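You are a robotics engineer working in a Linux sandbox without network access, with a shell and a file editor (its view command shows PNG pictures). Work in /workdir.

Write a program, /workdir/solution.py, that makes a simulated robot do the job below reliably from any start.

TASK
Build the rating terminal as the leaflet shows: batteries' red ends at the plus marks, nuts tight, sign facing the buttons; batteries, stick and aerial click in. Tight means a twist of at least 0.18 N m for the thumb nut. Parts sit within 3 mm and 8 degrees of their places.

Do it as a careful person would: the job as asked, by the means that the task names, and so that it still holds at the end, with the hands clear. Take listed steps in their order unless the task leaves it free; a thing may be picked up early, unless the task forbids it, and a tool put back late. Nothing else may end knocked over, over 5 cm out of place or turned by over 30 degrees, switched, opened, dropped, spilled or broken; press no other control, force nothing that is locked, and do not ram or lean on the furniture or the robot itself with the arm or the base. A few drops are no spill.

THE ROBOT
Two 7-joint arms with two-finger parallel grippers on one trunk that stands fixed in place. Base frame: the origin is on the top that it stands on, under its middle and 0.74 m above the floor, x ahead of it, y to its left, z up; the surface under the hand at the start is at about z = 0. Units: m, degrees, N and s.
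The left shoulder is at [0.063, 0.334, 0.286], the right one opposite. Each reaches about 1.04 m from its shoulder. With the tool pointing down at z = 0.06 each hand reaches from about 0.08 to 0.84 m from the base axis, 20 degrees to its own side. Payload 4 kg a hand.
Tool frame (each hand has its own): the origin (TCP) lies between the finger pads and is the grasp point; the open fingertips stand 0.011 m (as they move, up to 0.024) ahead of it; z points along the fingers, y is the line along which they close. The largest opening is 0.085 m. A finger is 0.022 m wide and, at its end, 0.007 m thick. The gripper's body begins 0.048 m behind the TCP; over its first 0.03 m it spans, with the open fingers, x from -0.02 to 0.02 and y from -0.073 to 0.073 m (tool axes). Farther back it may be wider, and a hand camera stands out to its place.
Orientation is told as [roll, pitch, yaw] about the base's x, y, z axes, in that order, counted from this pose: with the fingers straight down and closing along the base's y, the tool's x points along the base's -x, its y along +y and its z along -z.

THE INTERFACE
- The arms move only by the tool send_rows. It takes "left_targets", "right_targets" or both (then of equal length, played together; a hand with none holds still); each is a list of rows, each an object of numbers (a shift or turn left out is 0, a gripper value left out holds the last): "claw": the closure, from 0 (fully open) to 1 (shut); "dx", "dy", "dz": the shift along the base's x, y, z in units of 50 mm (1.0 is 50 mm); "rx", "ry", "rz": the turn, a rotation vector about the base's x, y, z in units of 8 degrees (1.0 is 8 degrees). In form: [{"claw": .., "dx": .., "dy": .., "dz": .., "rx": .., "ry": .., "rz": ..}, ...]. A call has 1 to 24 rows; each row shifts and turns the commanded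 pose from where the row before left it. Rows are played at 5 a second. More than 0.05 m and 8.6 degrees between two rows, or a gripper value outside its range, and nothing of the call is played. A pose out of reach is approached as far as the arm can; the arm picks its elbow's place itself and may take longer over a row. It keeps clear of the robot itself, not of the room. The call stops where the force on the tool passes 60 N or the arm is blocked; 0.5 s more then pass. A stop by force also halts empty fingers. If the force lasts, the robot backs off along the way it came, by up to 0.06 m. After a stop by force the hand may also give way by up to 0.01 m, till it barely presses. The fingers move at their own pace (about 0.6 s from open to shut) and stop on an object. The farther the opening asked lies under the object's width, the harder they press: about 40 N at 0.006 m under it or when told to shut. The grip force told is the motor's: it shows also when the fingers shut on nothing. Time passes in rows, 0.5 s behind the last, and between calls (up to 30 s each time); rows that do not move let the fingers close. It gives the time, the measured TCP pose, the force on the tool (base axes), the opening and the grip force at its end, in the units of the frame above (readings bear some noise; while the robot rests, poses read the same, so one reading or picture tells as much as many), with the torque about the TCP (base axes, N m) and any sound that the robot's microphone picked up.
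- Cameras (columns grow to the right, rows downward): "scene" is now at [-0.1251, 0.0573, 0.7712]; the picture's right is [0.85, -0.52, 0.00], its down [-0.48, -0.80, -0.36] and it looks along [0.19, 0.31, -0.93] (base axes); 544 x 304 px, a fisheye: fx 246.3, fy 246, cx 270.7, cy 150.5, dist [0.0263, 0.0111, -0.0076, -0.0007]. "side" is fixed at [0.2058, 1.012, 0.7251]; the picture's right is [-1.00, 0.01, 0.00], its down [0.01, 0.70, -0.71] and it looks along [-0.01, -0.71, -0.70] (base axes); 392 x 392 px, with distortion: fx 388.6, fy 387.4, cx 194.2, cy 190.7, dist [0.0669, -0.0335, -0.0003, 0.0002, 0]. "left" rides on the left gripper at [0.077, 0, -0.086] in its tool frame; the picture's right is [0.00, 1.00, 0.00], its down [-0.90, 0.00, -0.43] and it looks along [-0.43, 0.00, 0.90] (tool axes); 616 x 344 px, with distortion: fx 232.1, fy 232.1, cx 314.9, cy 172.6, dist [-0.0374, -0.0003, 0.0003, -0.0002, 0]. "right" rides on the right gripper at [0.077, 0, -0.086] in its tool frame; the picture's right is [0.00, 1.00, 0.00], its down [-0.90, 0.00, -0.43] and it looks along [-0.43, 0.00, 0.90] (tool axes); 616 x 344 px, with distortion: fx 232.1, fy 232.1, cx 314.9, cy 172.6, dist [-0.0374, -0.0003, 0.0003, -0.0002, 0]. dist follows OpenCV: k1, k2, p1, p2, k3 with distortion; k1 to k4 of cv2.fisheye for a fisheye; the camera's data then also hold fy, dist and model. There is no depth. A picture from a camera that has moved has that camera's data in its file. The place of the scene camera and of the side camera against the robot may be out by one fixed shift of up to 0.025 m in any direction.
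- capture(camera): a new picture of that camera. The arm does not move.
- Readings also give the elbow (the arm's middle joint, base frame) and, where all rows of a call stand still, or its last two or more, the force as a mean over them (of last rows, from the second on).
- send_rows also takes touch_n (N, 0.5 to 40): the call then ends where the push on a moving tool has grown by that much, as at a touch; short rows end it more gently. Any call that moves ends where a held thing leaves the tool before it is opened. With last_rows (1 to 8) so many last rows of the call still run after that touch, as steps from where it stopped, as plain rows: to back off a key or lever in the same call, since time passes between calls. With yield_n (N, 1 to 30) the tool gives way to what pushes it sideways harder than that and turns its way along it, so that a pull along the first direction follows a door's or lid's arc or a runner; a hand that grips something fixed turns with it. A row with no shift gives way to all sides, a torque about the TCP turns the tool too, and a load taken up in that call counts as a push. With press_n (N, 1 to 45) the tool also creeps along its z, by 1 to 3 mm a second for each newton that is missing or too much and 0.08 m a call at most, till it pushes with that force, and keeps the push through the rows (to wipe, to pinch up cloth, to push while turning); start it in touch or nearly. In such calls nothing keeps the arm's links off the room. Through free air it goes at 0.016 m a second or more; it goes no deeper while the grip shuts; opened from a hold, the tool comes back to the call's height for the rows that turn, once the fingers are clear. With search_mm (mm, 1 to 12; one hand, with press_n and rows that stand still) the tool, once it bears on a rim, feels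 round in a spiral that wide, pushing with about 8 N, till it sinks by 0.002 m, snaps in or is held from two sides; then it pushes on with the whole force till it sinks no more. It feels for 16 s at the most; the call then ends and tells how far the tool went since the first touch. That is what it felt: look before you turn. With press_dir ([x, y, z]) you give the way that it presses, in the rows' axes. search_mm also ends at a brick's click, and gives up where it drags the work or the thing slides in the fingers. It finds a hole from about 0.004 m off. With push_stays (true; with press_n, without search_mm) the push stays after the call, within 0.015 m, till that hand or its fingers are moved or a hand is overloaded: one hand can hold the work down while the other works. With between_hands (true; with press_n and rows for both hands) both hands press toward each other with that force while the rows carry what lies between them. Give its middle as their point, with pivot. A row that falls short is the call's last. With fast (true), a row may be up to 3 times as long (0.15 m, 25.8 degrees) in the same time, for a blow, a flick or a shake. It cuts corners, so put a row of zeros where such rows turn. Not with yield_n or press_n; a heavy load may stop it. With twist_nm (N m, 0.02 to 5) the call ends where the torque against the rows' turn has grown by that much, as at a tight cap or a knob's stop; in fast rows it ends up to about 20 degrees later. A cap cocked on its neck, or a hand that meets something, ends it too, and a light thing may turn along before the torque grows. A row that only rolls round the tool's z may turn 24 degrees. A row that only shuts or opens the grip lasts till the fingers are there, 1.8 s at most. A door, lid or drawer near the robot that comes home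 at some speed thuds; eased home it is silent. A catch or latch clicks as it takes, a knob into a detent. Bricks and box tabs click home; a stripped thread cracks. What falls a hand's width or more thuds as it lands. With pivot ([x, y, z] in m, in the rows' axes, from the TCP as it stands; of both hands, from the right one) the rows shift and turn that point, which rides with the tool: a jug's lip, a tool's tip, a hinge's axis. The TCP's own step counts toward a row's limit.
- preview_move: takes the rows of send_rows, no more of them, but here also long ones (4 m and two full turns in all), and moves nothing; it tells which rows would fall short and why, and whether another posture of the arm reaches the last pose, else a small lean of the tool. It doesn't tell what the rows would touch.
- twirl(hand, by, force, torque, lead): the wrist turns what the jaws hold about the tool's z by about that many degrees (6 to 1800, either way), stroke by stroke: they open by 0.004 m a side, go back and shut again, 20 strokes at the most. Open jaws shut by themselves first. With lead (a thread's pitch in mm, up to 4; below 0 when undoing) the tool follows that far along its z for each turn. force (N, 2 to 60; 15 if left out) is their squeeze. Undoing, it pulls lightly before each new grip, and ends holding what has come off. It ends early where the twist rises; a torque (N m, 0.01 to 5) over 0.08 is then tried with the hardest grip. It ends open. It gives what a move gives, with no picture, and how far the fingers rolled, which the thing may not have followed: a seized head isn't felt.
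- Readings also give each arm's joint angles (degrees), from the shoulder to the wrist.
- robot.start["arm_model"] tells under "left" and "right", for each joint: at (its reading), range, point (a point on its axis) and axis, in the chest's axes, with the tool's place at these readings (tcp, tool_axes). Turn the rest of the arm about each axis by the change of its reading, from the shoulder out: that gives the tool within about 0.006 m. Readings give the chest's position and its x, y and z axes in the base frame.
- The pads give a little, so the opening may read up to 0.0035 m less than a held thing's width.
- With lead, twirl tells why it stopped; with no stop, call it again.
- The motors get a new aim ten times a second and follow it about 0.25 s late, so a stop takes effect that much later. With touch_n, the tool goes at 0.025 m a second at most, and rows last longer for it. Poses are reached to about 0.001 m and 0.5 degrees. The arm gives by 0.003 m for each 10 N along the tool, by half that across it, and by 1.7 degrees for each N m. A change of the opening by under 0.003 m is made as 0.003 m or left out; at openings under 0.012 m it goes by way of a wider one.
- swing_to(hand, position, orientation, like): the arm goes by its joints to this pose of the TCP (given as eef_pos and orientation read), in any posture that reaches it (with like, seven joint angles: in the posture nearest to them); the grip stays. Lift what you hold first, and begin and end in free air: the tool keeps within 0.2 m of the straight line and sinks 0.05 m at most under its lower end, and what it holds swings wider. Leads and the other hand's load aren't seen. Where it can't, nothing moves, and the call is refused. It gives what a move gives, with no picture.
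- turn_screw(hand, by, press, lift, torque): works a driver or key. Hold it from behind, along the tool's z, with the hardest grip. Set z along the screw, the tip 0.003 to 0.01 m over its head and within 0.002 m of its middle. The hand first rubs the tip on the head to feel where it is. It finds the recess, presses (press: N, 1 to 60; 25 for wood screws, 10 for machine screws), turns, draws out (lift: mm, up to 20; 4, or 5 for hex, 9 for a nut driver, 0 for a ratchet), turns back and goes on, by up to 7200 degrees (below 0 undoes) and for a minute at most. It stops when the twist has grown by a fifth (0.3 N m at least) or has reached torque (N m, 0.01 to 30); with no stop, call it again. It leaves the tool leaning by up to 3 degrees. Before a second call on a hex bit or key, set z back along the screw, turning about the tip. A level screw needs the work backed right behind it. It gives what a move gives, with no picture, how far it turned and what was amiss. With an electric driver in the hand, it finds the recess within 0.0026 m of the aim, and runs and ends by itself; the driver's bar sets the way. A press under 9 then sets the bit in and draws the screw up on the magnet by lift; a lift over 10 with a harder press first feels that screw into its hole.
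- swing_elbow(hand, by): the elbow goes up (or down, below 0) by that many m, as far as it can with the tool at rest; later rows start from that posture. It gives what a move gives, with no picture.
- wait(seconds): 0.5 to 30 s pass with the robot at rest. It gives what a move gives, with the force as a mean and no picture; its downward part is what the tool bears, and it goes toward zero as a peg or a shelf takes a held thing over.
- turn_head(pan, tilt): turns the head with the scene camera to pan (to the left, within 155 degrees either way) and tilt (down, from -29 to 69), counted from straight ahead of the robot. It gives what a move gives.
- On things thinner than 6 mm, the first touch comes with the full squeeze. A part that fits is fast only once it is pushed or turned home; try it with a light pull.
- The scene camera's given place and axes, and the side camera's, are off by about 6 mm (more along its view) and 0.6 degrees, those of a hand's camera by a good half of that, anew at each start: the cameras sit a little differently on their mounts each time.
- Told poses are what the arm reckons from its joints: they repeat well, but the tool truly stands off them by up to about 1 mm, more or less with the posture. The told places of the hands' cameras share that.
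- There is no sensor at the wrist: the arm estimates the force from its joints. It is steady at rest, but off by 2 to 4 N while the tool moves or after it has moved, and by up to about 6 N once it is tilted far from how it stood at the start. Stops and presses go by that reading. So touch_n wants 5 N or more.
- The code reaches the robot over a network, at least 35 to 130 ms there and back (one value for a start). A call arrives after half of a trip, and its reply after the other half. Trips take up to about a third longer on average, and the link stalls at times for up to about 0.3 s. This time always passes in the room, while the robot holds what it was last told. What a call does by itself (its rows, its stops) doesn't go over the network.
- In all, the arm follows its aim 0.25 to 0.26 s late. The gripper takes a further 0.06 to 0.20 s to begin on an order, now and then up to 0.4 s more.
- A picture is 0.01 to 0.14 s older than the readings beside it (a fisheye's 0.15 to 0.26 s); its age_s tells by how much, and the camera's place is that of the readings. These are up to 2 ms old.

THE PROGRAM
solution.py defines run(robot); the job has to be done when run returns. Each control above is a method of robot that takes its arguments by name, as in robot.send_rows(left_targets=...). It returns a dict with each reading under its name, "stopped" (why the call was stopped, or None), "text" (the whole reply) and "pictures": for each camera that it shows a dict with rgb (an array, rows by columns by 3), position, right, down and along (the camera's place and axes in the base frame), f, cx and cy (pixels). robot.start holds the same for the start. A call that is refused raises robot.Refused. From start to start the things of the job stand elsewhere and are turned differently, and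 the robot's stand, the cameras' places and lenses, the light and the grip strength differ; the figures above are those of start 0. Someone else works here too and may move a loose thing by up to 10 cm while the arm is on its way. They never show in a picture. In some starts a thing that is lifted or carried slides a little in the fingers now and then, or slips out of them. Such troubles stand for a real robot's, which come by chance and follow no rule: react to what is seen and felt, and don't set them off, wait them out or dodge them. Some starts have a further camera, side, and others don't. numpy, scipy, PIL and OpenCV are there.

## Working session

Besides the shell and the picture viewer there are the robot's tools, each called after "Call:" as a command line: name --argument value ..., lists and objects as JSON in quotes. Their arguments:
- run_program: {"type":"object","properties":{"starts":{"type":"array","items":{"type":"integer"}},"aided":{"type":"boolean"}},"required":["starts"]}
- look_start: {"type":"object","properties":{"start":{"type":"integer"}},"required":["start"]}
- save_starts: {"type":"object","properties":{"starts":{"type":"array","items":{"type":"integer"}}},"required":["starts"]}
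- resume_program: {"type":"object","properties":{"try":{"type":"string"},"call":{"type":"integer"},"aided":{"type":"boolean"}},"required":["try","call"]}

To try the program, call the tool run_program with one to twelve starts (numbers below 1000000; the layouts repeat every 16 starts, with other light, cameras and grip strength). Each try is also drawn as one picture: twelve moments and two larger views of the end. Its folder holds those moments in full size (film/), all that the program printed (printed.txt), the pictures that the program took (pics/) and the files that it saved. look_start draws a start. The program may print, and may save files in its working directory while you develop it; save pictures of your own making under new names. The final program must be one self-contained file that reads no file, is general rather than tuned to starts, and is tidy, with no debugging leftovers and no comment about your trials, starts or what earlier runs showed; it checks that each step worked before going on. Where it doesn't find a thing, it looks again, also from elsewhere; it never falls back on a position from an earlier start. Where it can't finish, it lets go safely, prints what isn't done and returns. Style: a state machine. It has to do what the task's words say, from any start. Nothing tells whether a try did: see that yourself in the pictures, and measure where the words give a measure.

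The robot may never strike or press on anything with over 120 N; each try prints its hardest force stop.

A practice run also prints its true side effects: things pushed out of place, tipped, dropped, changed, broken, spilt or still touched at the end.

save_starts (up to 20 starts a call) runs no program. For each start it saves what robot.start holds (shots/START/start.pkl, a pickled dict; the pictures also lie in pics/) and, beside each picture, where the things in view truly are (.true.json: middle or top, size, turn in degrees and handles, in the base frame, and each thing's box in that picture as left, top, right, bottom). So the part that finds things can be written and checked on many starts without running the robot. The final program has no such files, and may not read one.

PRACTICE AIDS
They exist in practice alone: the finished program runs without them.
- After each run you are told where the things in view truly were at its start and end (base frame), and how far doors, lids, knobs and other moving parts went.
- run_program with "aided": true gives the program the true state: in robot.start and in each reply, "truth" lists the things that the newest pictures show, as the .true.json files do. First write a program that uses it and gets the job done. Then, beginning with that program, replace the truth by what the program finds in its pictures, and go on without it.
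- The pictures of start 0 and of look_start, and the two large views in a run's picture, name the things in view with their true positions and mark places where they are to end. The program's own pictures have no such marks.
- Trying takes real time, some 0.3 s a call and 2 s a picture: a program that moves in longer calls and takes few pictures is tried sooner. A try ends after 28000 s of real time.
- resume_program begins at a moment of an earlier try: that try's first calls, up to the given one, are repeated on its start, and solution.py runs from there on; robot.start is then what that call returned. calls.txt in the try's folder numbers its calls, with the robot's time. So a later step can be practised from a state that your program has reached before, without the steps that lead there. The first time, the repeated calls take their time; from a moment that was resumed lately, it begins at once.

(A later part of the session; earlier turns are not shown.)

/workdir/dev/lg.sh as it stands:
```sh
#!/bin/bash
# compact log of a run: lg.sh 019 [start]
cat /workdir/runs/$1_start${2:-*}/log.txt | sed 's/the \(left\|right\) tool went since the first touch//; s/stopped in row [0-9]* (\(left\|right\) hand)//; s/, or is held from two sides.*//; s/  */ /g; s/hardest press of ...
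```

Call:
run_program --starts '[127,128,129,130,131,132,133,134,135,136,137,138]'

```text
start 127: the program ran to its end; ended at 1283 s after 756 calls; force stops 0; side effects: none; picture: runs/054_start127/film.png
truly, at the start (base frame, m): terminal case middle [0.273, 0.259, 0.022], turned -86.0 degrees; switch board middle [0.383, 0.571, 0.02], turned -95.0 degrees; face plate middle [0.231, 0.583, 0.024], turned 85.0 degrees; one-star button middle [0.094, -0.006, 0.015], turned -46.0 degrees; two-star button middle [0.232, 0.062, 0.02], turned -91.0 degrees; three-star button middle [0.113, -0.105, 0.015], turned -22.0 degrees; four-star button middle [0.053, 0.117, 0.015], turned -28.0 degrees; five-star button middle [0.231, -0.038, 0.02], turned -91.0 degrees; counter sign middle [0.396, -0.039, 0.05], turned -91.0 degrees; battery middle [0.147, 0.14, 0.007], turned -147.0 degrees; battery middle [0.393, 0.233, 0.007], turned -17.0 degrees; battery middle [0.39, 0.175, 0.007], turned -49.0 degrees; thumb nut middle [0.34, 0.006, 0.019], turned -91.0 degrees; thumb nut middle [0.339, -0.084, 0.019], turned -91.0 degrees; memory stick middle [0.387, 0.051, 0.025], turned -91.0 degrees; aerial middle [0.386, -0.129, 0.052], turned -91.0 degrees
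truly, at the end (base frame, m): terminal case middle [0.272, 0.259, 0.022], turned -86.0 degrees; switch board middle [0.238, 0.257, 0.018], turned -86.0 degrees; face plate middle [0.271, 0.259, 0.04], turned -86.0 degrees; one-star button middle [0.233, 0.341, 0.032], turned -102.0 degrees; two-star button middle [0.235, 0.299, 0.032], turned -72.0 degrees; three-star button middle [0.238, 0.257, 0.032], turned 11.0 degrees; four-star button middle [0.241, 0.215, 0.032], turned -39.0 degrees; five-star button middle [0.243, 0.173, 0.032], turned -86.0 degrees; counter sign middle [0.319, 0.262, 0.073], turned -86.0 degrees; battery middle [0.312, 0.194, 0.02], turned -85.0 degrees; battery middle [0.303, 0.328, 0.019], turned -86.0 degrees; battery middle [0.308, 0.261, 0.019], turned -86.0 degrees; thumb nut middle [0.315, 0.148, 0.041], turned -120.0 degrees; thumb nut middle [0.3, 0.374, 0.041], turned -16.0 degrees; memory stick middle [0.313, 0.329, 0.06], turned -87.0 degrees; aerial middle [0.321, 0.195, 0.078], turned -108.0 degrees
The terminal is built.
fitted 15 time 1282.5

start 128: the program ran to its end; ended at 1292 s after 699 calls; force stops 0; side effects: none; picture: runs/054_start128/film.png
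truly, at the start (base frame, m): terminal case middle [0.303, 0.271, 0.022], turned -71.0 degrees; switch board middle [0.373, 0.579, 0.02], turned -92.0 degrees; face plate middle [0.183, 0.601, 0.024], turned -153.0 degrees; one-star button middle [0.114, -0.076, 0.015], turned -27.0 degrees; two-star button middle [0.145, 0.188, 0.015], turned 175.0 degrees; three-star button middle [0.215, -0.125, 0.02], turned -90.0 degrees; four-star button middle [0.087, 0.032, 0.015], turned 72.0 degrees; five-star button middle [0.215, -0.025, 0.02], turned -90.0 degrees; counter sign middle [0.38, -0.025, 0.05], turned -90.0 degrees; battery middle [0.138, 0.246, 0.007], turned -24.0 degrees; battery middle [0.397, 0.06, 0.019], turned 98.0 degrees; battery middle [0.194, -0.188, 0.007], turned -90.0 degrees; thumb nut middle [0.281, 0.02, 0.019], turned -9.0 degrees; thumb nut middle [0.296, -0.053, 0.019], turned -127.0 degrees; memory stick middle [0.37, 0.065, 0.025], turned -90.0 degrees; aerial middle [0.37, -0.115, 0.052], turned -90.0 degrees
truly, at the end (base frame, m): terminal case middle [0.298, 0.266, 0.022], turned -71.0 degrees; switch board middle [0.266, 0.255, 0.018], turned -71.0 degrees; face plate middle [0.299, 0.266, 0.04], turned -71.0 degrees; one-star button middle [0.239, 0.335, 0.032], turned 36.0 degrees; two-star button middle [0.253, 0.295, 0.032], turned 178.0 degrees; three-star button middle [0.266, 0.255, 0.032], turned -11.0 degrees; four-star button middle [0.28, 0.216, 0.032], turned 105.0 degrees; five-star button middle [0.293, 0.176, 0.032], turned -86.0 degrees; counter sign middle [0.343, 0.28, 0.074], turned -71.0 degrees; battery middle [0.311, 0.341, 0.02], turned -71.0 degrees; battery middle [0.354, 0.215, 0.019], turned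 -72.0 degrees; battery middle [0.332, 0.278, 0.019], turned -71.0 degrees; thumb nut middle [0.369, 0.171, 0.041], turned 16.0 degrees; thumb nut middle [0.296, 0.385, 0.041], turned -30.0 degrees; memory stick middle [0.321, 0.345, 0.06], turned -73.0 degrees; aerial middle [0.364, 0.217, 0.078], turned -103.0 degrees
The terminal is built.
fitted 15 time 1292.4

start 129: the program ran to its end; ended at 1172 s after 662 calls; force stops 0; side effects: none; picture: runs/054_start129/film.png
truly, at the start (base frame, m): terminal case middle [0.245, 0.266, 0.022], turned -88.0 degrees; switch board middle [0.308, 0.558, 0.02], turned -116.0 degrees; face plate middle [0.203, 0.642, 0.024], turned -112.0 degrees; one-star button middle [0.083, -0.002, 0.015], turned 107.0 degrees; two-star button middle [0.226, 0.083, 0.02], turned -93.0 degrees; three-star button middle [0.101, -0.161, 0.015], turned -85.0 degrees; four-star button middle [0.224, 0.034, 0.02], turned -93.0 degrees; five-star button middle [0.222, -0.016, 0.02], turned -93.0 degrees; counter sign middle [0.386, -0.024, 0.05], turned -93.0 degrees; battery middle [0.122, 0.116, 0.007], turned -52.0 degrees; battery middle [0.455, -0.046, 0.007], turned 30.0 degrees; battery middle [0.345, 0.069, 0.019], turned -97.0 degrees; thumb nut middle [0.296, 0.056, 0.019], turned -142.0 degrees; thumb nut middle [0.232, -0.11, 0.019], turned -101.0 degrees; memory stick middle [0.38, 0.066, 0.025], turned -93.0 degrees; aerial middle [0.372, -0.113, 0.052], turned -93.0 degrees
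truly, at the end (base frame, m): terminal case middle [0.255, 0.264, 0.022], turned -96.0 degrees; switch board middle [0.221, 0.268, 0.018], turned -95.0 degrees; face plate middle [0.255, 0.264, 0.04], turned -96.0 degrees; one-star button middle [0.229, 0.351, 0.032], turned 56.0 degrees; two-star button middle [0.224, 0.309, 0.032], turned -97.0 degrees; three-star button middle [0.22, 0.268, 0.032], turned 135.0 degrees; four-star button middle [0.217, 0.226, 0.032], turned -98.0 degrees; five-star button middle [0.213, 0.184, 0.032], turned -83.0 degrees; counter sign middle [0.301, 0.259, 0.074], turned -96.0 degrees; battery middle [0.284, 0.194, 0.019], turned -95.0 degrees; battery middle [0.297, 0.328, 0.019], turned -96.0 degrees; battery middle [0.291, 0.261, 0.019], turned -94.0 degrees; thumb nut middle [0.28, 0.148, 0.041], turned 175.0 degrees; thumb nut middle [0.301, 0.373, 0.041], turned -158.0 degrees; memory stick middle [0.307, 0.326, 0.06], turned -96.0 degrees; aerial middle [0.294, 0.192, 0.078], turned -53.0 degrees
The terminal is built.
fitted 15 time 1171.7

start 130: the program ran to its end; ended at 1184 s after 672 calls; force stops 0; side effects: none; picture: runs/054_start130/film.png
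truly, at the start (base frame, m): terminal case middle [0.253, 0.193, 0.022], turned 11.0 degrees; switch board middle [0.356, 0.427, 0.02], turned -75.0 degrees; face plate middle [0.227, 0.464, 0.023], turned 107.0 degrees; one-star button middle [0.169, -0.078, 0.015], turned 69.0 degrees; two-star button middle [0.236, -0.061, 0.02], turned -90.0 degrees; three-star button middle [0.196, -0.251, 0.015], turned 166.0 degrees; four-star button middle [0.236, -0.111, 0.02], turned -90.0 degrees; five-star button middle [0.236, -0.161, 0.02], turned -90.0 degrees; counter sign middle [0.401, -0.16, 0.05], turned -90.0 degrees; battery middle [0.128, -0.029, 0.007], turned 24.0 degrees; battery middle [0.117, -0.225, 0.007], turned 34.0 degrees; battery middle [0.353, -0.317, 0.007], turned -18.0 degrees; thumb nut middle [0.344, -0.116, 0.019], turned -90.0 degrees; thumb nut middle [0.305, -0.231, 0.019], turned 25.0 degrees; memory stick middle [0.391, -0.071, 0.025], turned -90.0 degrees; aerial middle [0.391, -0.251, 0.052], turned -90.0 degrees
truly, at the end (base frame, m): terminal case middle [0.251, 0.181, 0.022], turned 19.0 degrees; switch board middle [0.261, 0.149, 0.018], turned -161.0 degrees; face plate middle [0.25, 0.18, 0.04], turned 19.0 degrees; one-star button middle [0.182, 0.122, 0.032], turned 88.0 degrees; two-star button middle [0.222, 0.135, 0.032], turned -86.0 degrees; three-star button middle [0.261, 0.149, 0.032], turned 158.0 degrees; four-star button middle [0.301, 0.162, 0.032], turned -44.0 degrees; five-star button middle [0.341, 0.175, 0.032], turned -43.0 degrees; counter sign middle [0.236, 0.222, 0.073], turned 19.0 degrees; battery middle [0.176, 0.193, 0.019], turned 18.0 degrees; battery middle [0.303, 0.236, 0.019], turned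 18.0 degrees; battery middle [0.239, 0.215, 0.019], turned 18.0 degrees; thumb nut middle [0.132, 0.178, 0.041], turned 17.0 degrees; thumb nut middle [0.346, 0.251, 0.041], turned 122.0 degrees; memory stick middle [0.172, 0.202, 0.06], turned 19.0 degrees; aerial middle [0.299, 0.246, 0.078], turned -40.0 degrees
The terminal is built.
fitted 15 time 1184.3

start 131: the program ran to its end; ended at 1564 s after 890 calls; force stops 0; side effects: none; picture: runs/054_start131/film.png
truly, at the start (base frame, m): terminal case middle [0.242, 0.405, 0.022], turned -100.0 degrees; switch board middle [0.396, 0.703, 0.02], turned -89.0 degrees; face plate middle [0.209, 0.749, 0.025], turned -172.0 degrees; one-star button middle [0.215, 0.025, 0.02], turned -90.0 degrees; two-star button middle [0.107, 0.253, 0.015], turned 16.0 degrees; three-star button middle [0.088, -0.053, 0.015], turned -139.0 degrees; four-star button middle [0.215, 0.125, 0.02], turned -90.0 degrees; five-star button middle [0.025, 0.151, 0.015], turned 33.0 degrees; counter sign middle [0.38, 0.075, 0.05], turned -90.0 degrees; battery middle [0.412, 0.267, 0.007], turned -108.0 degrees; battery middle [0.368, 0.337, 0.007], turned -83.0 degrees; battery middle [0.452, 0.032, 0.007], turned -25.0 degrees; thumb nut middle [0.323, 0.12, 0.019], turned -90.0 degrees; thumb nut middle [0.326, -0.021, 0.019], turned -106.0 degrees; memory stick middle [0.37, 0.165, 0.025], turned -90.0 degrees; aerial middle [0.37, -0.015, 0.052], turned -90.0 degrees
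truly, at the end (base frame, m): terminal case middle [0.243, 0.403, 0.022], turned -100.0 degrees; switch board middle [0.209, 0.41, 0.018], turned -100.0 degrees; face plate middle [0.243, 0.403, 0.04], turned -100.0 degrees; one-star button middle [0.224, 0.493, 0.032], turned 66.0 degrees; two-star button middle [0.217, 0.451, 0.032], turned 111.0 degrees; three-star button middle [0.21, 0.41, 0.032], turned -14.0 degrees; four-star button middle [0.202, 0.368, 0.032], turned -114.0 degrees; five-star button middle [0.195, 0.327, 0.032], turned 23.0 degrees; counter sign middle [0.288, 0.395, 0.074], turned -100.0 degrees; battery middle [0.29, 0.463, 0.019], turned -101.0 degrees; battery middle [0.278, 0.397, 0.019], turned -100.0 degrees; battery middle [0.267, 0.331, 0.019], turned -101.0 degrees; thumb nut middle [0.259, 0.286, 0.041], turned -79.0 degrees; thumb nut middle [0.298, 0.508, 0.041], turned 27.0 degrees; memory stick middle [0.3, 0.462, 0.06], turned -101.0 degrees; aerial middle [0.276, 0.329, 0.078], turned 49.0 degrees
The terminal is built.
fitted 15 time 1564.3

start 132: the program ran to its end; ended at 1253 s after 703 calls; force stops 0; side effects: none; picture: runs/054_start132/film.png
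truly, at the start (base frame, m): terminal case middle [0.305, 0.256, 0.022], turned -91.0 degrees; switch board middle [0.361, 0.526, 0.02], turned -87.0 degrees; face plate middle [0.207, 0.604, 0.022], turned 115.0 degrees; one-star button middle [0.042, 0.072, 0.015], turned -180.0 degrees; two-star button middle [0.105, 0.058, 0.015], turned -18.0 degrees; three-star button middle [0.131, -0.147, 0.015], turned 149.0 degrees; four-star button middle [0.215, 0.025, 0.02], turned -90.0 degrees; five-star button middle [0.215, -0.025, 0.02], turned -90.0 degrees; counter sign middle [0.38, -0.025, 0.05], turned -90.0 degrees; battery middle [0.129, 0.229, 0.007], turned 129.0 degrees; battery middle [0.321, -0.211, 0.007], turned 94.0 degrees; battery middle [0.275, 0.052, 0.019], turned 173.0 degrees; thumb nut middle [0.334, 0.05, 0.019], turned 5.0 degrees; thumb nut middle [0.333, -0.108, 0.019], turned 16.0 degrees; memory stick middle [0.37, 0.065, 0.025], turned -90.0 degrees; aerial middle [0.37, -0.115, 0.052], turned -90.0 degrees
truly, at the end (base frame, m): terminal case middle [0.305, 0.254, 0.022], turned -91.0 degrees; switch board middle [0.271, 0.255, 0.018], turned -91.0 degrees; face plate middle [0.305, 0.254, 0.04], turned -92.0 degrees; one-star button middle [0.273, 0.339, 0.032], turned 85.0 degrees; two-star button middle [0.273, 0.297, 0.032], turned -35.0 degrees; three-star button middle [0.271, 0.255, 0.032], turned 178.0 degrees; four-star button middle [0.271, 0.213, 0.032], turned -92.0 degrees; five-star button middle [0.27, 0.171, 0.032], turned -76.0 degrees; counter sign middle [0.352, 0.252, 0.074], turned -92.0 degrees; battery middle [0.34, 0.186, 0.019], turned -91.0 degrees; battery middle [0.343, 0.32, 0.02], turned -90.0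 degrees; battery middle [0.341, 0.253, 0.019], turned -90.0 degrees; thumb nut middle [0.339, 0.141, 0.041], turned -26.0 degrees; thumb nut middle [0.344, 0.366, 0.041], turned 27.0 degrees; memory stick middle [0.353, 0.32, 0.06], turned -92.0 degrees; aerial middle [0.349, 0.186, 0.078], turned -61.0 degrees
The terminal is built.
fitted 15 time 1253.1

start 133: the program ran to its end; ended at 1260 s after 705 calls; force stops 0; side effects: none; picture: runs/054_start133/film.png
truly, at the start (base frame, m): terminal case middle [0.32, 0.218, 0.022], turned 73.0 degrees; switch board middle [0.348, 0.581, 0.02], turned -76.0 degrees; face plate middle [0.225, 0.551, 0.024], turned -76.0 degrees; one-star button middle [0.215, -0.125, 0.02], turned -90.0 degrees; two-star button middle [0.121, 0.106, 0.015], turned 30.0 degrees; three-star button middle [0.287, -0.288, 0.015], turned -73.0 degrees; four-star button middle [0.173, -0.033, 0.015], turned 96.0 degrees; five-star button middle [0.126, -0.088, 0.015], turned 70.0 degrees; counter sign middle [0.38, -0.075, 0.05], turned -90.0 degrees; battery middle [0.123, -0.212, 0.007], turned 158.0 degrees; battery middle [0.302, 0.021, 0.019], turned 41.0 degrees; battery middle [0.455, -0.143, 0.007], turned 129.0 degrees; thumb nut middle [0.346, -0.056, 0.019], turned 29.0 degrees; thumb nut middle [0.291, -0.222, 0.007], turned -170.0 degrees; memory stick middle [0.37, 0.015, 0.025], turned -90.0 degrees; aerial middle [0.37, -0.165, 0.052], turned -90.0 degrees
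truly, at the end (base frame, m): terminal case middle [0.318, 0.218, 0.022], turned 74.0 degrees; switch board middle [0.351, 0.208, 0.018], turned -106.0 degrees; face plate middle [0.318, 0.219, 0.04], turned 74.0 degrees; one-star button middle [0.327, 0.128, 0.032], turned -46.0 degrees; two-star button middle [0.339, 0.168, 0.032], turned 15.0 degrees; three-star button middle [0.351, 0.208, 0.032], turned 46.0 degrees; four-star button middle [0.363, 0.249, 0.032], turned 42.0 degrees; five-star button middle [0.375, 0.289, 0.032], turned -172.0 degrees; counter sign middle [0.274, 0.231, 0.074], turned 73.0 degrees; battery middle [0.302, 0.292, 0.019], turned 73.0 degrees; battery middle [0.265, 0.164, 0.019], turned 74.0 degrees; battery middle [0.284, 0.228, 0.019], turned 73.0 degrees; thumb nut middle [0.252, 0.12, 0.041], turned 73.0 degrees; thumb nut middle [0.315, 0.337, 0.041], turned 162.0 degrees; memory stick middle [0.255, 0.167, 0.06], turned 74.0 degrees; aerial middle [0.293, 0.296, 0.078], turned -46.0 degrees
The terminal is built.
fitted 15 time 1260.2

start 134: the program ran to its end; ended at 1239 s after 655 calls; force stops 0; side effects: none; picture: runs/054_start134/film.png
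truly, at the start (base frame, m): terminal case middle [0.302, 0.067, 0.022], turned 101.0 degrees; switch board middle [0.449, 0.421, 0.02], turned -79.0 degrees; face plate middle [0.267, 0.409, 0.024], turned 180.0 degrees; one-star button middle [0.215, -0.275, 0.02], turned -90.0 degrees; two-star button middle [0.137, 0.014, 0.015], turned -168.0 degrees; three-star button middle [0.046, -0.171, 0.015], turned 70.0 degrees; four-star button middle [0.176, -0.173, 0.015], turned -146.0 degrees; five-star button middle [0.107, -0.162, 0.015], turned -179.0 degrees; counter sign middle [0.38, -0.225, 0.05], turned -90.0 degrees; battery middle [0.3, -0.217, 0.019], turned 179.0 degrees; battery middle [0.316, -0.394, 0.007], turned 1.0 degrees; battery middle [0.444, -0.234, 0.007], turned -124.0 degrees; thumb nut middle [0.271, -0.12, 0.019], turned -106.0 degrees; thumb nut middle [0.315, -0.279, 0.019], turned 136.0 degrees; memory stick middle [0.37, -0.135, 0.025], turned -90.0 degrees; aerial middle [0.37, -0.315, 0.052], turned -90.0 degrees
truly, at the end (base frame, m): terminal case middle [0.302, 0.067, 0.022], turned 100.0 degrees; switch board middle [0.335, 0.074, 0.018], turned -80.0 degrees; face plate middle [0.302, 0.068, 0.04], turned 100.0 degrees; one-star button middle [0.351, -0.009, 0.032], turned -64.0 degrees; two-star button middle [0.343, 0.033, 0.032], turned 172.0 degrees; three-star button middle [0.336, 0.074, 0.032], turned 110.0 degrees; four-star button middle [0.328, 0.115, 0.032], turned 0.0 degrees; five-star button middle [0.32, 0.156, 0.032], turned -138.0 degrees; counter sign middle [0.256, 0.059, 0.074], turned 100.0 degrees; battery middle [0.279, -0.005, 0.019], turned 101.0 degrees; battery middle [0.267, 0.061, 0.019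], turned 100.0 degrees; battery middle [0.255, 0.127, 0.019], turned 100.0 degrees; thumb nut middle [0.246, 0.172, 0.041], turned -135.0 degrees; thumb nut middle [0.287, -0.051, 0.041], turned 149.0 degrees; memory stick middle [0.269, -0.006, 0.06], turned 101.0 degrees; aerial middle [0.245, 0.126, 0.078], turned -20.0 degrees
The terminal is built.
fitted 15 time 1238.6

start 135: the program ran to its end; ended at 1245 s after 680 calls; force stops 0; side effects: none; picture: runs/054_start135/film.png
truly, at the start (base frame, m): terminal case middle [0.275, 0.289, 0.022], turned 0.0 degrees; switch board middle [0.325, 0.546, 0.02], turned -112.0 degrees; face plate middle [0.208, 0.594, 0.024], turned -112.0 degrees; one-star button middle [0.102, -0.066, 0.015], turned -143.0 degrees; two-star button middle [0.267, 0.084, 0.015], turned 73.0 degrees; three-star button middle [0.091, -0.162, 0.015], turned -67.0 degrees; four-star button middle [0.054, 0.119, 0.015], turned 106.0 degrees; five-star button middle [0.221, -0.054, 0.02], turned -91.0 degrees; counter sign middle [0.386, -0.055, 0.05], turned -91.0 degrees; battery middle [0.236, -0.201, 0.007], turned -6.0 degrees; battery middle [0.455, -0.134, 0.007], turned 93.0 degrees; battery middle [0.481, -0.064, 0.007], turned 105.0 degrees; thumb nut middle [0.33, -0.01, 0.019], turned -91.0 degrees; thumb nut middle [0.356, -0.092, 0.019], turned -15.0 degrees; memory stick middle [0.377, 0.035, 0.025], turned -91.0 degrees; aerial middle [0.376, -0.145, 0.052], turned -91.0 degrees
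truly, at the end (base frame, m): terminal case middle [0.315, 0.247, 0.022], turned -24.0 degrees; switch board middle [0.301, 0.216, 0.018], turned 156.0 degrees; face plate middle [0.316, 0.246, 0.04], turned -24.0 degrees; one-star button middle [0.224, 0.25, 0.032], turned 178.0 degrees; two-star button middle [0.263, 0.233, 0.032], turned -7.0 degrees; three-star button middle [0.301, 0.216, 0.032], turned -45.0 degrees; four-star button middle [0.339, 0.199, 0.032], turned 24.0 degrees; five-star button middle [0.378, 0.182, 0.032], turned -69.0 degrees; counter sign middle [0.335, 0.289, 0.074], turned -24.0 degrees; battery middle [0.269, 0.307, 0.019], turned -24.0 degrees; battery middle [0.33, 0.28, 0.019], turned -24.0 degrees; battery middle [0.391, 0.252, 0.019], turned -24.0 degrees; thumb nut middle [0.433, 0.234, 0.041], turned -88.0 degrees; thumb nut middle [0.226, 0.326, 0.041], turned 101.0 degrees; memory stick middle [0.273, 0.316, 0.06], turned -25.0 degrees; aerial middle [0.396, 0.261, 0.078], turned -40.0 degrees
The terminal is built.
fitted 15 time 1244.8

start 136: the program ran to its end; ended at 1185 s after 634 calls; force stops 0; side effects: none; picture: runs/054_start136/film.png
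truly, at the start (base frame, m): terminal case middle [0.245, 0.167, 0.022], turned -94.0 degrees; switch board middle [0.348, 0.507, 0.02], turned -86.0 degrees; face plate middle [0.174, 0.565, 0.023], turned 121.0 degrees; one-star button middle [0.202, -0.244, 0.015], turned 13.0 degrees; two-star button middle [0.102, -0.009, 0.015], turned 130.0 degrees; three-star button middle [0.354, -0.305, 0.015], turned -130.0 degrees; four-star button middle [0.23, -0.078, 0.02], turned -86.0 degrees; five-star button middle [0.07, -0.111, 0.015], turned -94.0 degrees; counter sign middle [0.398, -0.116, 0.05], turned -86.0 degrees; battery middle [0.245, -0.017, 0.019], turned -172.0 degrees; battery middle [0.124, 0.037, 0.007], turned 24.0 degrees; battery middle [0.466, -0.184, 0.007], turned -101.0 degrees; thumb nut middle [0.338, -0.075, 0.019], turned -86.0 degrees; thumb nut middle [0.37, -0.156, 0.019], turned -164.0 degrees; memory stick middle [0.382, -0.027, 0.025], turned -86.0 degrees; aerial middle [0.394, -0.207, 0.052], turned -86.0 degrees
truly, at the end (base frame, m): terminal case middle [0.245, 0.167, 0.022], turned -94.0 degrees; switch board middle [0.211, 0.169, 0.018], turned -94.0 degrees; face plate middle [0.244, 0.167, 0.04], turned -94.0 degrees; one-star button middle [0.216, 0.253, 0.032], turned -6.0 degrees; two-star button middle [0.214, 0.211, 0.032], turned -174.0 degrees; three-star button middle [0.211, 0.169, 0.032], turned -60.0 degrees; four-star button middle [0.208, 0.128, 0.032], turned -75.0 degrees; five-star button middle [0.205, 0.085, 0.032], turned -67.0 degrees; counter sign middle [0.288, 0.164, 0.073], turned -94.0 degrees; battery middle [0.285, 0.232, 0.019], turned -92.0 degrees; battery middle [0.281, 0.165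, 0.019], turned -94.0 degrees; battery middle [0.276, 0.098, 0.019], turned -93.0 degrees; thumb nut middle [0.273, 0.052, 0.041], turned -113.0 degrees; thumb nut middle [0.288, 0.278, 0.041], turned -111.0 degrees; memory stick middle [0.294, 0.232, 0.06], turned -93.0 degrees; aerial middle [0.286, 0.097, 0.078], turned -45.0 degrees
The terminal is built.
fitted 15 time 1184.7

start 137: the program ran to its end; ended at 1226 s after 676 calls; force stops 0; side effects: none; picture: runs/054_start137/film.png
truly, at the start (base frame, m): terminal case middle [0.293, 0.235, 0.022], turned 85.0 degrees; switch board middle [0.345, 0.547, 0.02], turned -78.0 degrees; face plate middle [0.163, 0.565, 0.025], turned -169.0 degrees; one-star button middle [0.132, -0.146, 0.016], turned -33.0 degrees; two-star button middle [0.134, 0.033, 0.016], turned 163.0 degrees; three-star button middle [0.386, -0.266, 0.015], turned 64.0 degrees; four-star button middle [0.169, -0.025, 0.02], turned -91.0 degrees; five-star button middle [0.168, -0.075, 0.02], turned -91.0 degrees; counter sign middle [0.333, -0.077, 0.05], turned -91.0 degrees; battery middle [0.198, -0.243, 0.007], turned -153.0 degrees; battery middle [0.257, -0.187, 0.019], turned 174.0 degrees; battery middle [0.169, 0.142, 0.007], turned -20.0 degrees; thumb nut middle [0.277, -0.031, 0.019], turned -91.0 degrees; thumb nut middle [0.276, -0.121, 0.019], turned -91.0 degrees; memory stick middle [0.325, 0.013, 0.025], turned -91.0 degrees; aerial middle [0.322, -0.167, 0.052], turned -91.0 degrees
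truly, at the end (base frame, m): terminal case middle [0.291, 0.224, 0.022], turned 93.0 degrees; switch board middle [0.325, 0.225, 0.018], turned -87.0 degrees; face plate middle [0.292, 0.224, 0.04], turned 93.0 degrees; one-star button middle [0.329, 0.141, 0.032], turned 122.0 degrees; two-star button middle [0.327, 0.183, 0.032], turned -151.0 degrees; three-star button middle [0.325, 0.225, 0.032], turned 142.0 degrees; four-star button middle [0.323, 0.267, 0.032], turned -88.0 degrees; five-star button middle [0.321, 0.309, 0.032], turned 47.0 degrees; counter sign middle [0.244, 0.221, 0.073], turned 93.0 degrees; battery middle [0.252, 0.289, 0.019], turned 93.0 degrees; battery middle [0.255, 0.222, 0.019], turned 94.0 degrees; battery middle [0.259, 0.155, 0.019], turned 94.0 degrees; thumb nut middle [0.261, 0.109, 0.041], turned -68.0 degrees; thumb nut middle [0.249, 0.335, 0.041], turned -19.0 degrees; memory stick middle [0.249, 0.155, 0.06], turned 93.0 degrees; aerial middle [0.242, 0.289, 0.078], turned -43.0 degrees
The terminal is built.
fitted 15 time 1225.5

start 138: the program ran to its end; ended at 1307 s after 692 calls; force stops 0; side effects: none; picture: runs/054_start138/film.png
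truly, at the start (base frame, m): terminal case middle [0.227, 0.257, 0.022], turned 91.0 degrees; switch board middle [0.391, 0.559, 0.02], turned -91.0 degrees; face plate middle [0.201, 0.577, 0.024], turned -4.0 degrees; one-star button middle [0.084, -0.132, 0.015], turned -138.0 degrees; two-star button middle [0.153, 0.065, 0.02], turned -87.0 degrees; three-star button middle [0.096, -0.22, 0.015], turned -17.0 degrees; four-star button middle [0.155, 0.015, 0.02], turned -87.0 degrees; five-star button middle [0.158, -0.035, 0.02], turned -87.0 degrees; counter sign middle [0.323, -0.026, 0.05], turned -87.0 degrees; battery middle [0.274, -0.252, 0.007], turned -175.0 degrees; battery middle [0.07, -0.045, 0.007], turned 81.0 degrees; battery middle [0.271, -0.143, 0.019], turned 45.0 degrees; thumb nut middle [0.261, 0.049, 0.019], turned 58.0 degrees; thumb nut middle [0.259, -0.045, 0.019], turned 63.0 degrees; memory stick middle [0.308, 0.063, 0.025], turned -87.0 degrees; aerial middle [0.318, -0.117, 0.052], turned -87.0 degrees
truly, at the end (base frame, m): terminal case middle [0.287, 0.261, 0.022], turned 67.0 degrees; switch board middle [0.319, 0.249, 0.018], turned -113.0 degrees; face plate middle [0.287, 0.261, 0.04], turned 67.0 degrees; one-star button middle [0.286, 0.171, 0.032], turned -130.0 degrees; two-star button middle [0.302, 0.21, 0.032], turned -111.0 degrees; three-star button middle [0.318, 0.249, 0.032], turned -85.0 degrees; four-star button middle [0.335, 0.287, 0.032], turned -109.0 degrees; five-star button middle [0.351, 0.326, 0.032], turned -34.0 degrees; counter sign middle [0.247, 0.278, 0.073], turned 67.0 degrees; battery middle [0.254, 0.276, 0.019], turned 67.0 degrees; battery middle [0.28, 0.337, 0.019], turned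 67.0 degrees; battery middle [0.228, 0.214, 0.019], turned 66.0 degrees; thumb nut middle [0.298, 0.38, 0.041], turned 24.0 degrees; thumb nut middle [0.21, 0.171, 0.041], turned 22.0 degrees; memory stick middle [0.218, 0.218, 0.061], turned 67.0 degrees; aerial middle [0.271, 0.341, 0.078], turned 58.0 degrees
The terminal is built.
fitted 15 time 1306.6
```

```bash
cd /workdir; for d in runs/054_*; do echo "== ${d#runs/054_} snaps $(grep -c 'heard: snap' $d/log.txt) thuds $(grep -c 'heard: thud' $d/log.txt) pops $(grep -c 'heard: pop' $d/log.txt)"; grep -h "SETBACK\|REFUSED\| drag " $d/log.txt | cut -c1-140; done; grep -A12 "tighten" runs/054_start127/log.txt | grep -v "fit#\|swing" | cut -c1-200 | head -16
```

```text
== start127 snaps 5 thuds 0 pops 0
  !! SETBACK the battery is not in the hand
  !! SETBACK stopped in row 6 (right hand): the held thing left the tool; the commanded pose is now the measured one
== start128 snaps 5 thuds 0 pops 0
  !! SETBACK the aerial did not go in
  !! SETBACK the aerial did not go in
== start129 snaps 5 thuds 0 pops 0
     drag right [10.42 -2.35] -7.9 room -0.005 0.017
== start130 snaps 5 thuds 0 pops 0
     drag right [ -1.1  -11.76] 8.0 room -0.006 0.018
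== start131 snaps 5 thuds 0 pops 0
  !! SETBACK the sign did not go in
  !! SETBACK the sign did not go in
  !! SETBACK the sign did not go in
  !! SETBACK the right arm has no way there
== start132 snaps 5 thuds 0 pops 0
  !! SETBACK stopped in row 8 (right hand): the held thing left the tool; the commanded pose is now the measured one
== start133 snaps 5 thuds 0 pops 0
  !! SETBACK the switch board is not in the hand
== start134 snaps 5 thuds 0 pops 0
== start135 snaps 5 thuds 0 pops 0
     drag left [ 41. -42.] -24.4 room -0.048 0.018
== start136 snaps 5 thuds 0 pops 0
== start137 snaps 5 thuds 0 pops 0
     drag right [ -1.39 -11.25] 7.6 room -0.004 0.016
== start138 snaps 5 thuds 0 pops 0
     drag right [62.44 10.59] -26.1 room -0.002 0.02
[516 t=635.3] tighten   short 5.4
0.08 -0.07    #519 twirl 900 z 0.0672 fingers rolled: 900.0 strokes: 6 [-41.5, 28.2, -40.7, 139.4, 44.1, 26.5, 95.0]
   #520 twirl 900 z 0.0651 fingers rolled: 820.0 strokes: 6 [-55.2, 41.3, -65.9, 140.0, 65.0, 42.5, 170.4]
   #521 twirl 548 z 0.0648 fingers rolled: 424.0 strokes: 5 stopped: the twist at the wrist rose to the torque asked for [-31.1, 25.0, -26.7, 140.4, 33.1, 20.9, 54.7]
[527 t=827.6] approach thumb nut  
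[543 t=847.6] pick  [340.09   4.72  18.36] tip1 
     move left seat cost 0.0 tilt 1,0 open 38,38 [ 0.32 22.52 -6.1   0.  ]
   #549 855.6 l 1 {} z 38.7 F [1.9, -0.7, 1.9] w 0.026 44.5
--
[562 t=866.9] tighten   short 4.9
0.09 0.0    #565 twirl 900 z 0.0678 fingers rolled: 900.0 strokes: 6 [-6.4, 42.1, -60.0, 128.7, 57.9, 43.1, 126.3]
   #566 twirl 900 z 0.0666 fingers rolled: 760.0 strokes: 5 [-9.9, 48.3, -67.9, 128.1, 62.6, 50.5, 161.7]
   #567 twirl 608 z 0.0654 fingers rolled: 508.0 strokes: 5 stopped: the twist at the wrist rose to the torque asked for [-2.2, 38.3, -52.0, 128.5, 51.5, 37.9, 99.6]
[573 t=1060.5] approach memory stick  
[580 t=1067.3] pick  [387.57  49.59  24.89] tip2 
     move left seat cost 0.2 tilt 2,0 open 21,21 [  0.28  22.07 -85.58   0.  ]
```

```bash
cd /workdir && W=150 dev/lg.sh 054 128 | sed -n '/approach aerial/,/approach sign/p' | grep -v "swing" | head -60; W=150 dev/lg.sh 054 131 | sed -n '/approach sign/,$p' | grep -v swing | head -90
```

```text
[542 t=1089.6] approach aerial 
[551 t=1100.7] pick [ 371.76 -114.82 51.08] tip0 
 move right seat cost 0.0 tilt 0,0 open 25,25 [ 0.64 64.38 3.16 0. ]
 #557 1107.6 r 1  z 50.2 F [-0.4, 1.0, 0.7] w 0.0128 49.9
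 fit#558 held q=0.78 d [ 0.4 -0. 0.1] [ 0.2 0.2 -0. ]
 fit#561 held q=0.79 d [-0.2 0. 0.2] [0. 0.3 0. ]
 fit#564 held q=0.80 d [-0.2 -0. -0.2] [0. 0.7 0. ]
 fit#564 guide q=0.91 d [-2.7 -2.4 0. ] [-0.1 -0.3 1.4]
 #566 1118.4 r 4 touch_n: 9 z 92.0 F [0.1, 2.0, 0.9] w 0.0128 49.4
 fit#567 guide q=0.92 d [-0.2 0.1 -0.1] [ 0. -0.1 -0.1]
 #569 1120.5 r 2 touch_n: 9 z 86.4 F [0.4, -0.5, 1.0] w 0.0128 50.2
[569 t=1120.5] insert short 10.0
 #570 1123.4 r 10 touch_n: 6 z 77.7 F [1.3, 1.7, 1.2] w 0.0128 50.4 : TOUCH
 #571 1125.0 r 5 press_n: 25 z 76.7 F [-2.1, -6.2, 24.2] w 0.0128 49.6
 #572 1126.7 r 5 press_n: 36 z 72.6 F [-4.6, -6.5, 33.4] w 0.0128 49.6
 #573 1128.3 r 5 press_n: 45 z 71.2 F [-6.5, -10.6, 46.1] w 0.0128 50.1
 !! SETBACK the aerial did not go in
[586 t=1139.0] recover 
 #587 1140.6 r wait seconds: 1 z 80.6 F [1.7, 1.4, -1.8] w 0.0128 49.6
 fit#589 held q=0.56 d [ 0.1 0. -1. ] [-0.1 -0.5 0. ]
 fit#589 held q=0.72 d [-3.2 -0. -2.7] [ -0.2 -14.2 -0. ]
 fit#592 held q=0.74 d [-0. 0. -0.4] [-0. 0.8 -0. ]
 fit#592 guide q=0.93 d [-1.2 -1.7 -0.2] [ 0. -0.2 -0.7]
 #594 1149.6 r 4 touch_n: 9 z 89.0 F [1.5, 1.5, 0.0] w 0.0128 49.8
 fit#595 guide q=0.98 d [ 0. 0.3 -0.2] [ 0. -0.3 0.1]
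 #597 1151.8 r 2 touch_n: 9 z 83.0 F [1.1, 2.2, -0.3] w 0.0128 49.8
[597 t=1151.8] insert short 9.4
 #598 1154.4 r 10 touch_n: 6 z 71.6 F [-0.8, 0.8, 3.9] w 0.0128 49.4
 #599 1160.8 r 3 press_n: 10, search_mm: 3.5 z 71.6 F [-2.7, -2.2, 2.7] w 0.0128 49.9 : [-0.0014, -0.004, 0.0002] : it sank and bears again
 #600 1162.4 r 5 press_n: 25 z 70.7 F [-8.0, -12.1, 25.9] w 0.0128 49.7
 #601 1164.0 r 5 press_n: 36 z 70.5 F [-10.1, -16.4, 36.5] w 0.0128 49.8
 #602 1165.7 r 5 press_n: 45 z 70.5 F [-11.0, -18.4, 45.0] w 0.0128 49.7
 !! SETBACK the aerial did not go in
[615 t=1176.5] recover 
 #616 1178.1 r wait seconds: 1 z 84.7 F [1.7, -0.1, -0.7] w 0.0128 49.5
[617 t=1179.6] find_case 
 fit#624 guide q=0.98 d [-0.5 -1.8 -0. ] [ 0. 0. -0.7]
 fit#625 held q=0.78 d [-0.1 0. -0.5] [0.1 1.2 0. ]
 fit#628 held q=0.84 d [-0.1 -0. -0.5] [0. 1.5 0. ]
 fit#628 guide q=0.93 d [-0.4 -0.4 -0.1] [-0.1 0. 0.2]
 #630 1194.8 r 5 touch_n: 9 z 88.2 F [2.0, 2.1, 0.9] w 0.0128 49.7
 fit#631 guide q=0.92 d [ 0.4 0.3 -0.1] [-0. -0. -0.1]
 #633 1197.0 r 2 touch_n: 9 z 82.4 F [0.7, 2.4, 0.8] w 0.0128 49.5
[633 t=1197.0] insert short 9.8
 #634 1199.1 r 10 touch_n: 6 z 77.0 F [-0.7, 3.2, 1.2] w 0.0128 49.6 : TOUCH
 #635 1200.3 r 3 press_n: 7 z 76.8 F [-2.2, 0.2, 6.2] w 0.0128 50.3
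 #636 1202.6 r 3 press_n: 10, search_mm: 3.5 z 71.3 F [0.1, 2.0, 0.7] w 0.0128 49.7 : [-0.0006, -0.0009, -0.0055] : it sank and bears again
 #637 1204.2 r 5 press_n: 25 z 69.9 F [-3.6, -4.9, 25.4] w 0.0128 49.8 heard: snap
[640 t=1206.7] release short -2.7
[642 t=1209.8] approach sign 
[627 t=1145.0] approach sign 
[640 t=1165.5] pick [379.72 74.76 50.13] tip0 
 move left seat cost 0.9 tilt 0,0 open 16,16 [ 0.27 28.25 -116.3 0. ]
 #646 1172.8 l 1  z 89.6 F [-1.8, 1.5, 2.4] w 0.0038 31.3
 fit#647 held q=0.75 d [1.9 0.1 0.1] [-0.1 0.2 0.7]
 fit#650 held q=0.92 d [-0.3 -0. -0.4] [-0.2 1.3 -0.4]
 fit#653 held q=0.96 d [-0.1 -0.2 -0.1] [ 0.6 -0.2 -0.1]
 fit#653 guide q=0.98 d [ 1.2 0.1 -0. ] [-0. -0. -0.1]
 #655 1181.6 l 5 touch_n: 9 z 134.4 F [0.6, 1.4, 0.9] w 0.0038 31.8
 fit#656 guide q=0.99 d [-0.3 -0.2 -0.1] [-0. -0.1 -0. ]
 #658 1183.6 l 2 touch_n: 9 z 129.0 F [0.5, -0.9, 0.7] w 0.0038 32.5
[658 t=1183.6] insert short 16.6
 #659 1185.0 l 14 touch_n: 6 z 126.5 F [1.4, -1.3, 2.6] w 0.0038 32.7 : TOUCH
 #660 1186.2 l 3 press_n: 7 z 126.6 F [0.8, -1.8, 7.7] w 0.0038 32.4
 #661 1202.9 l 3 press_n: 10, search_mm: 3.5 z 125.5 F [0.8, -0.3, 8.1] w 0.0038 32.5 : [-0.0006, 0.0001, -0.0012]
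 !! SETBACK the sign did not go in
[667 t=1207.6] recover 
 #668 1209.2 r wait seconds: 1 z 330.7 F [0.8, -0.8, -0.4] w 0.0245 0.0
 fit#670 held q=0.89 d [ 0.2 -0.1 -0.4] [ 0.4 -0.4 -0.1]
 fit#673 held q=0.95 d [ 0.1 0.1 -0. ] [-0.6 -0.4 0.2]
 fit#673 guide q=0.99 d [ 0. -0. -0.1] [-0. -0. 0.]
 #675 1214.4 l 4 touch_n: 9 z 134.0 F [0.9, -0.1, 3.0] w 0.0038 32.2
 fit#676 guide q=0.99 d [-0. 0.1 -0. ] [-0. -0.1 -0. ]
 #678 1216.4 l 2 touch_n: 9 z 128.9 F [0.9, 0.5, 2.4] w 0.0038 31.9
[678 t=1216.4] insert short 17.5
 #679 1217.9 l 14 touch_n: 6 z 126.4 F [0.7, -0.3, 2.0] w 0.0038 31.9 : TOUCH
 #680 1219.1 l 3 press_n: 7 z 126.4 F [-0.7, -1.7, 7.3] w 0.0038 32.0
 #681 1235.8 l 3 press_n: 10, search_mm: 3.5 z 124.8 F [-2.0, -2.3, 9.4] w 0.0038 31.8 : [0.0004, 0.0001, -0.0015]
 !! SETBACK the sign did not go in
[687 t=1240.4] recover 
 #688 1242.0 r wait seconds: 1 z 330.7 F [0.8, -0.8, -0.4] w 0.0245 0.0
[689 t=1243.3] find_case 
 fit#695 guide q=0.98 d [ 0.4 0.2 -0.1] [-0. 0. -0.]
 fit#696 held q=0.84 d [-0.1 -0.1 -0.6] [ 0.4 -1.7 -0.4]
 fit#699 held q=0.87 d [ 0.2 0.1 -0. ] [0.1 0. 0.4]
 fit#699 guide q=0.99 d [-0.3 -0.3 -0.1] [ 0. -0. -0.]
 #701 1257.0 l 4 touch_n: 9 z 133.7 F [0.8, -0.7, 2.0] w 0.0038 32.0
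 fit#702 guide q=0.99 d [-0.1 0.1 -0.1] [-0. -0. 0.]
 #704 1258.9 l 2 touch_n: 9 z 127.9 F [2.0, -0.8, 1.7] w 0.0038 31.7
[704 t=1258.9] insert short 16.7
 #705 1260.2 l 14 touch_n: 6 z 125.8 F [-0.1, -0.5, 1.4] w 0.0038 32.4 : TOUCH
 #706 1261.4 l 3 press_n: 7 z 125.8 F [-1.9, -2.0, 6.9] w 0.0038 32.0
 #707 1278.1 l 3 press_n: 10, search_mm: 3.5 z 124.6 F [-0.6, -1.5, 11.1] w 0.0038 31.5 : [0.0, 0.0003, -0.0013]
 !! SETBACK the sign did not go in
[713 t=1282.9] recover 
 #714 1284.4 r wait seconds: 1 z 330.7 F [0.9, -0.9, -0.4] w 0.0245 0.1
 fit#716 held q=0.79 d [0.2 0. 0.6] [ 0.1 -0.5 -0. ]
[718 t=1288.7] set_down 
 fit#719 held q=0.94 d [-0.4 -0.1 -1. ] [ 0.2 -1.2 -0.1]
 #721 1294.7 l 24 touch_n: 6 z 78.4 F [0.7, -0.3, 3.5] w 0.0038 32.1 : TOUCH
 #722 1295.6 l 2 press_n: 5 z 78.4 F [0.4, 0.4, 5.7] w 0.0038 32.2
[725 t=1299.0] approach sign 
 cpu 16
[743 t=1324.2] pick [420.64 358.84 2. ] tip90 
 move left STAGE [428.48 310.75 35. ] cost 13.2 tilt 45,45 open 85,85 [ 0.51 73.96 -17.12 22.9 ]
 #749 1339.1 l 12 touch_n: 6 z 15.7 F [2.0, -1.1, 2.4] w 0.0851 0.1 : TOUCH
 #751 1341.5 l 1  z 18.6 F [0.1, -2.7, 5.2] w 0.0749 36.3
 fit#752 held q=0.96 d [1.4 0.1 0.1] [0.1 0.2 0.5]
 fit#755 held q=0.93 d [-0.1 -0. 0.1] [-0.3 0.2 -0.2]
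[761 t=1357.4] set_down 
 fit#762 held q=0.92 d [-0.2 0. 0.1] [-0.1 0.3 -0.3]
 #764 1362.7 l 24 touch_n: 6 z 42.1 F [0.4, -0.9, 2.3] w 0.0749 35.6 : TOUCH
 #765 1363.7 l 2 press_n: 5 z 42.1 F [0.2, -0.8, 4.8] w 0.0749 35.8
[768 t=1367.2] approach sign 
 cpu 36
[790 t=1418.0] pick [376.46 398.28 2. ] tip90 
 move right STAGE [500.48 130.75 35. ] cost 12.2 tilt 45,45 open 85,85 [ 0.71 98.44 50.39 35.43]
 #798 1434.3 r 12 touch_n: 6 z 16.0 F [2.7, 2.0, 7.1] w 0.0851 0.6 : TOUCH
 #800 1436.7 r 1  z 18.9 F [3.2, 1.5, 6.1] w 0.0749 35.5
 fit#801 held q=0.92 d [ 2.3 -0.3 0.1] [ 0.8 -0.3 -0.2]
 fit#804 held q=0.78 d [ 0. -0.1 0.2] [-0.1 -0.2 0.2]
 noway right 0 ways [0.38 0.39 0.07] -61 -> [0.38 0.3 0.08] 30 [ 0.68 57.09 94.35 51.32 0.53 29.57 63.83 81.95] [ 49. 72. -6. 44. -45. 55. 93.]
 !! SETBACK the right arm has no way there
 cpu 6
[804 t=1439.1] recover 
 #805 1446.4 r wait seconds: 1 z 67.7 F [2.5, 0.6, 3.6] w 0.0749 35.2
 fit#809 held q=0.90 d [-0.3 0.1 0. ] [-0.3 0.6 -0.5]
[813 t=1462.4] set_down 
 fit#814 held q=0.94 d [-0.1 0. 0.5] [-0.1 -0.1 -0.1]
 #816 1467.8 r 24 touch_n: 6 z 43.0 F [-0.7, -1.8, 2.6] w 0.0749 36.0 : TOUCH
 #817 1468.8 r 2 press_n: 5 z 42.9 F [-1.4, -2.5, 4.7] w 0.0749 35.8
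[820 t=1472.5] approach sign 
 cpu 5
[841 t=1498.8] pick [468. 110.84 35. ] tip90 
 move left seat cost 12.8 tilt 45,45 open 16,16 [ 0.4 67.54 14.34 24.09]
 #849 1509.9 l 1  z 48.7 F [4.7, -1.4, 1.7] w 0.0038 31.9
 fit#850 held q=0.91 d [0.1 0. 0. ] [ 0.1 -0.1 0. ]
 fit#853 held q=0.95 d [ 0. -0. 0.2] [-0.1 0.3 0. ]
 fit#856 held q=0.87 d [-0. 0. 0.1] [ 0.1 -0.3 0. ]
 fit#856 guide q=0.96 d [ 0.6 1.1 -0.2] [-0. -0. -0.1]
```

```bash
cd /workdir && for d in runs/04[1-7]_* runs/054_*; do [ -f $d/log.txt ] || continue; s=$(grep -h "SETBACK" $d/log.txt | grep -o "the [a-z ]* \(did not go in\|is not in its place\|hangs lower\|sits badly\|does not click\)" | sort | uniq -c | tr -s ' ' | tr '\n' ';'); [ -n "$s" ] && echo "${d#runs/} $s"; done; ls -d runs/04[1-7]_* runs/054_* | wc -l; echo; for d in runs/04[4-7]_* runs/054_*; do sed -n '/approach sign/,$p' $d/log.txt | grep -m1 "search_mm" | grep -o "first touch: \[[^]]*\]" | sed 's/first touch: //' | tr -d ' ' | tr '\n' ' '; done; echo; sed -n 47,58p src/15_models.py
```

```text
041_start20  1 the sign is not in its place;
042_start67  1 the sign is not in its place;
043_start77  2 the memory stick did not go in; 1 the sign did not go in;
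043_start84  1 the yellow button did not go in; 2 the yellow button hangs lower;
044_start80  1 the face plate did not go in; 1 the face plate is not in its place;
044_start86  1 the battery did not go in; 1 the battery hangs lower;
044_start93  2 the sign did not go in; 1 the sign hangs lower;
046_start100  1 the aerial did not go in; 1 the sign is not in its place;
046_start89  1 the orange button did not go in; 1 the orange button is not in its place; 1 the sign is not in its place;
046_start97  1 the sign did not go in;
047_start107  3 the sign is not in its place;
054_start128  2 the aerial did not go in;
054_start131  3 the sign did not go in;
68

[0.0015,-0.0007,-0.0003] [0.0021,0.0024,0.0002] [-0.0018,0.0002,-0.0134] [-0.0027,0.0013,-0.0135] [0.0005,-0.0012,-0.0137] [0.0006,0.0003,-0.0132] [-0.0002,-0.0004,-0.0005] [0.0013,0.0024,-0.0007] [-0.0004,0.0005,-0.0001] [-0.0011,0.0008,-0.0128] [-0.0018,-0.0009,-0.0127] [-0.0016,0.0002,-0.0128] [0.0,0.0001,-0.0132] [-0.0006,0.0001,-0.0012] 

def plate_shape():
    holes = [(k * BUTTON_PITCH, BUTTON_Y, 14.7) for k in range(-2, 3)] + [(side * STUD_X, STUD_Y, 3.3) for side in SIDES]
    solids = [box(0, 0, 270, 140, 0, PLATE_TOP, WHITE, "all", holes),
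              box(0, BLOCK_Y, 82, 18, PLATE_TOP, 19.8, WHITE), patch(0, BLOCK_Y, 70.6, 4.6, 19.8, BLACK),
              box(-SOCKET_X, BLOCK_Y, 21.6, 13.6, PLATE_TOP, 16.2, (50, 50, 50), "all"), patch(-SOCKET_X, BLOCK_Y, 12.7, 5.3, 16.2, HOLE),
              rod(SOCKET_X, BLOCK_Y, 6.1, PLATE_TOP, 7.8, BRASS, "all"), rod(SOCKET_X, BLOCK_Y, 2.55, 7.8, 14.8, BRASS)]
    solids += [patch((k - 2) * BUTTON_PITCH, -10, 29.7, 7.6, PLATE_TOP, PAINTS[name]) for k, name in enumerate(BUTTON_COLOURS)]
    return Shape(solids)


def tray_shape():
```

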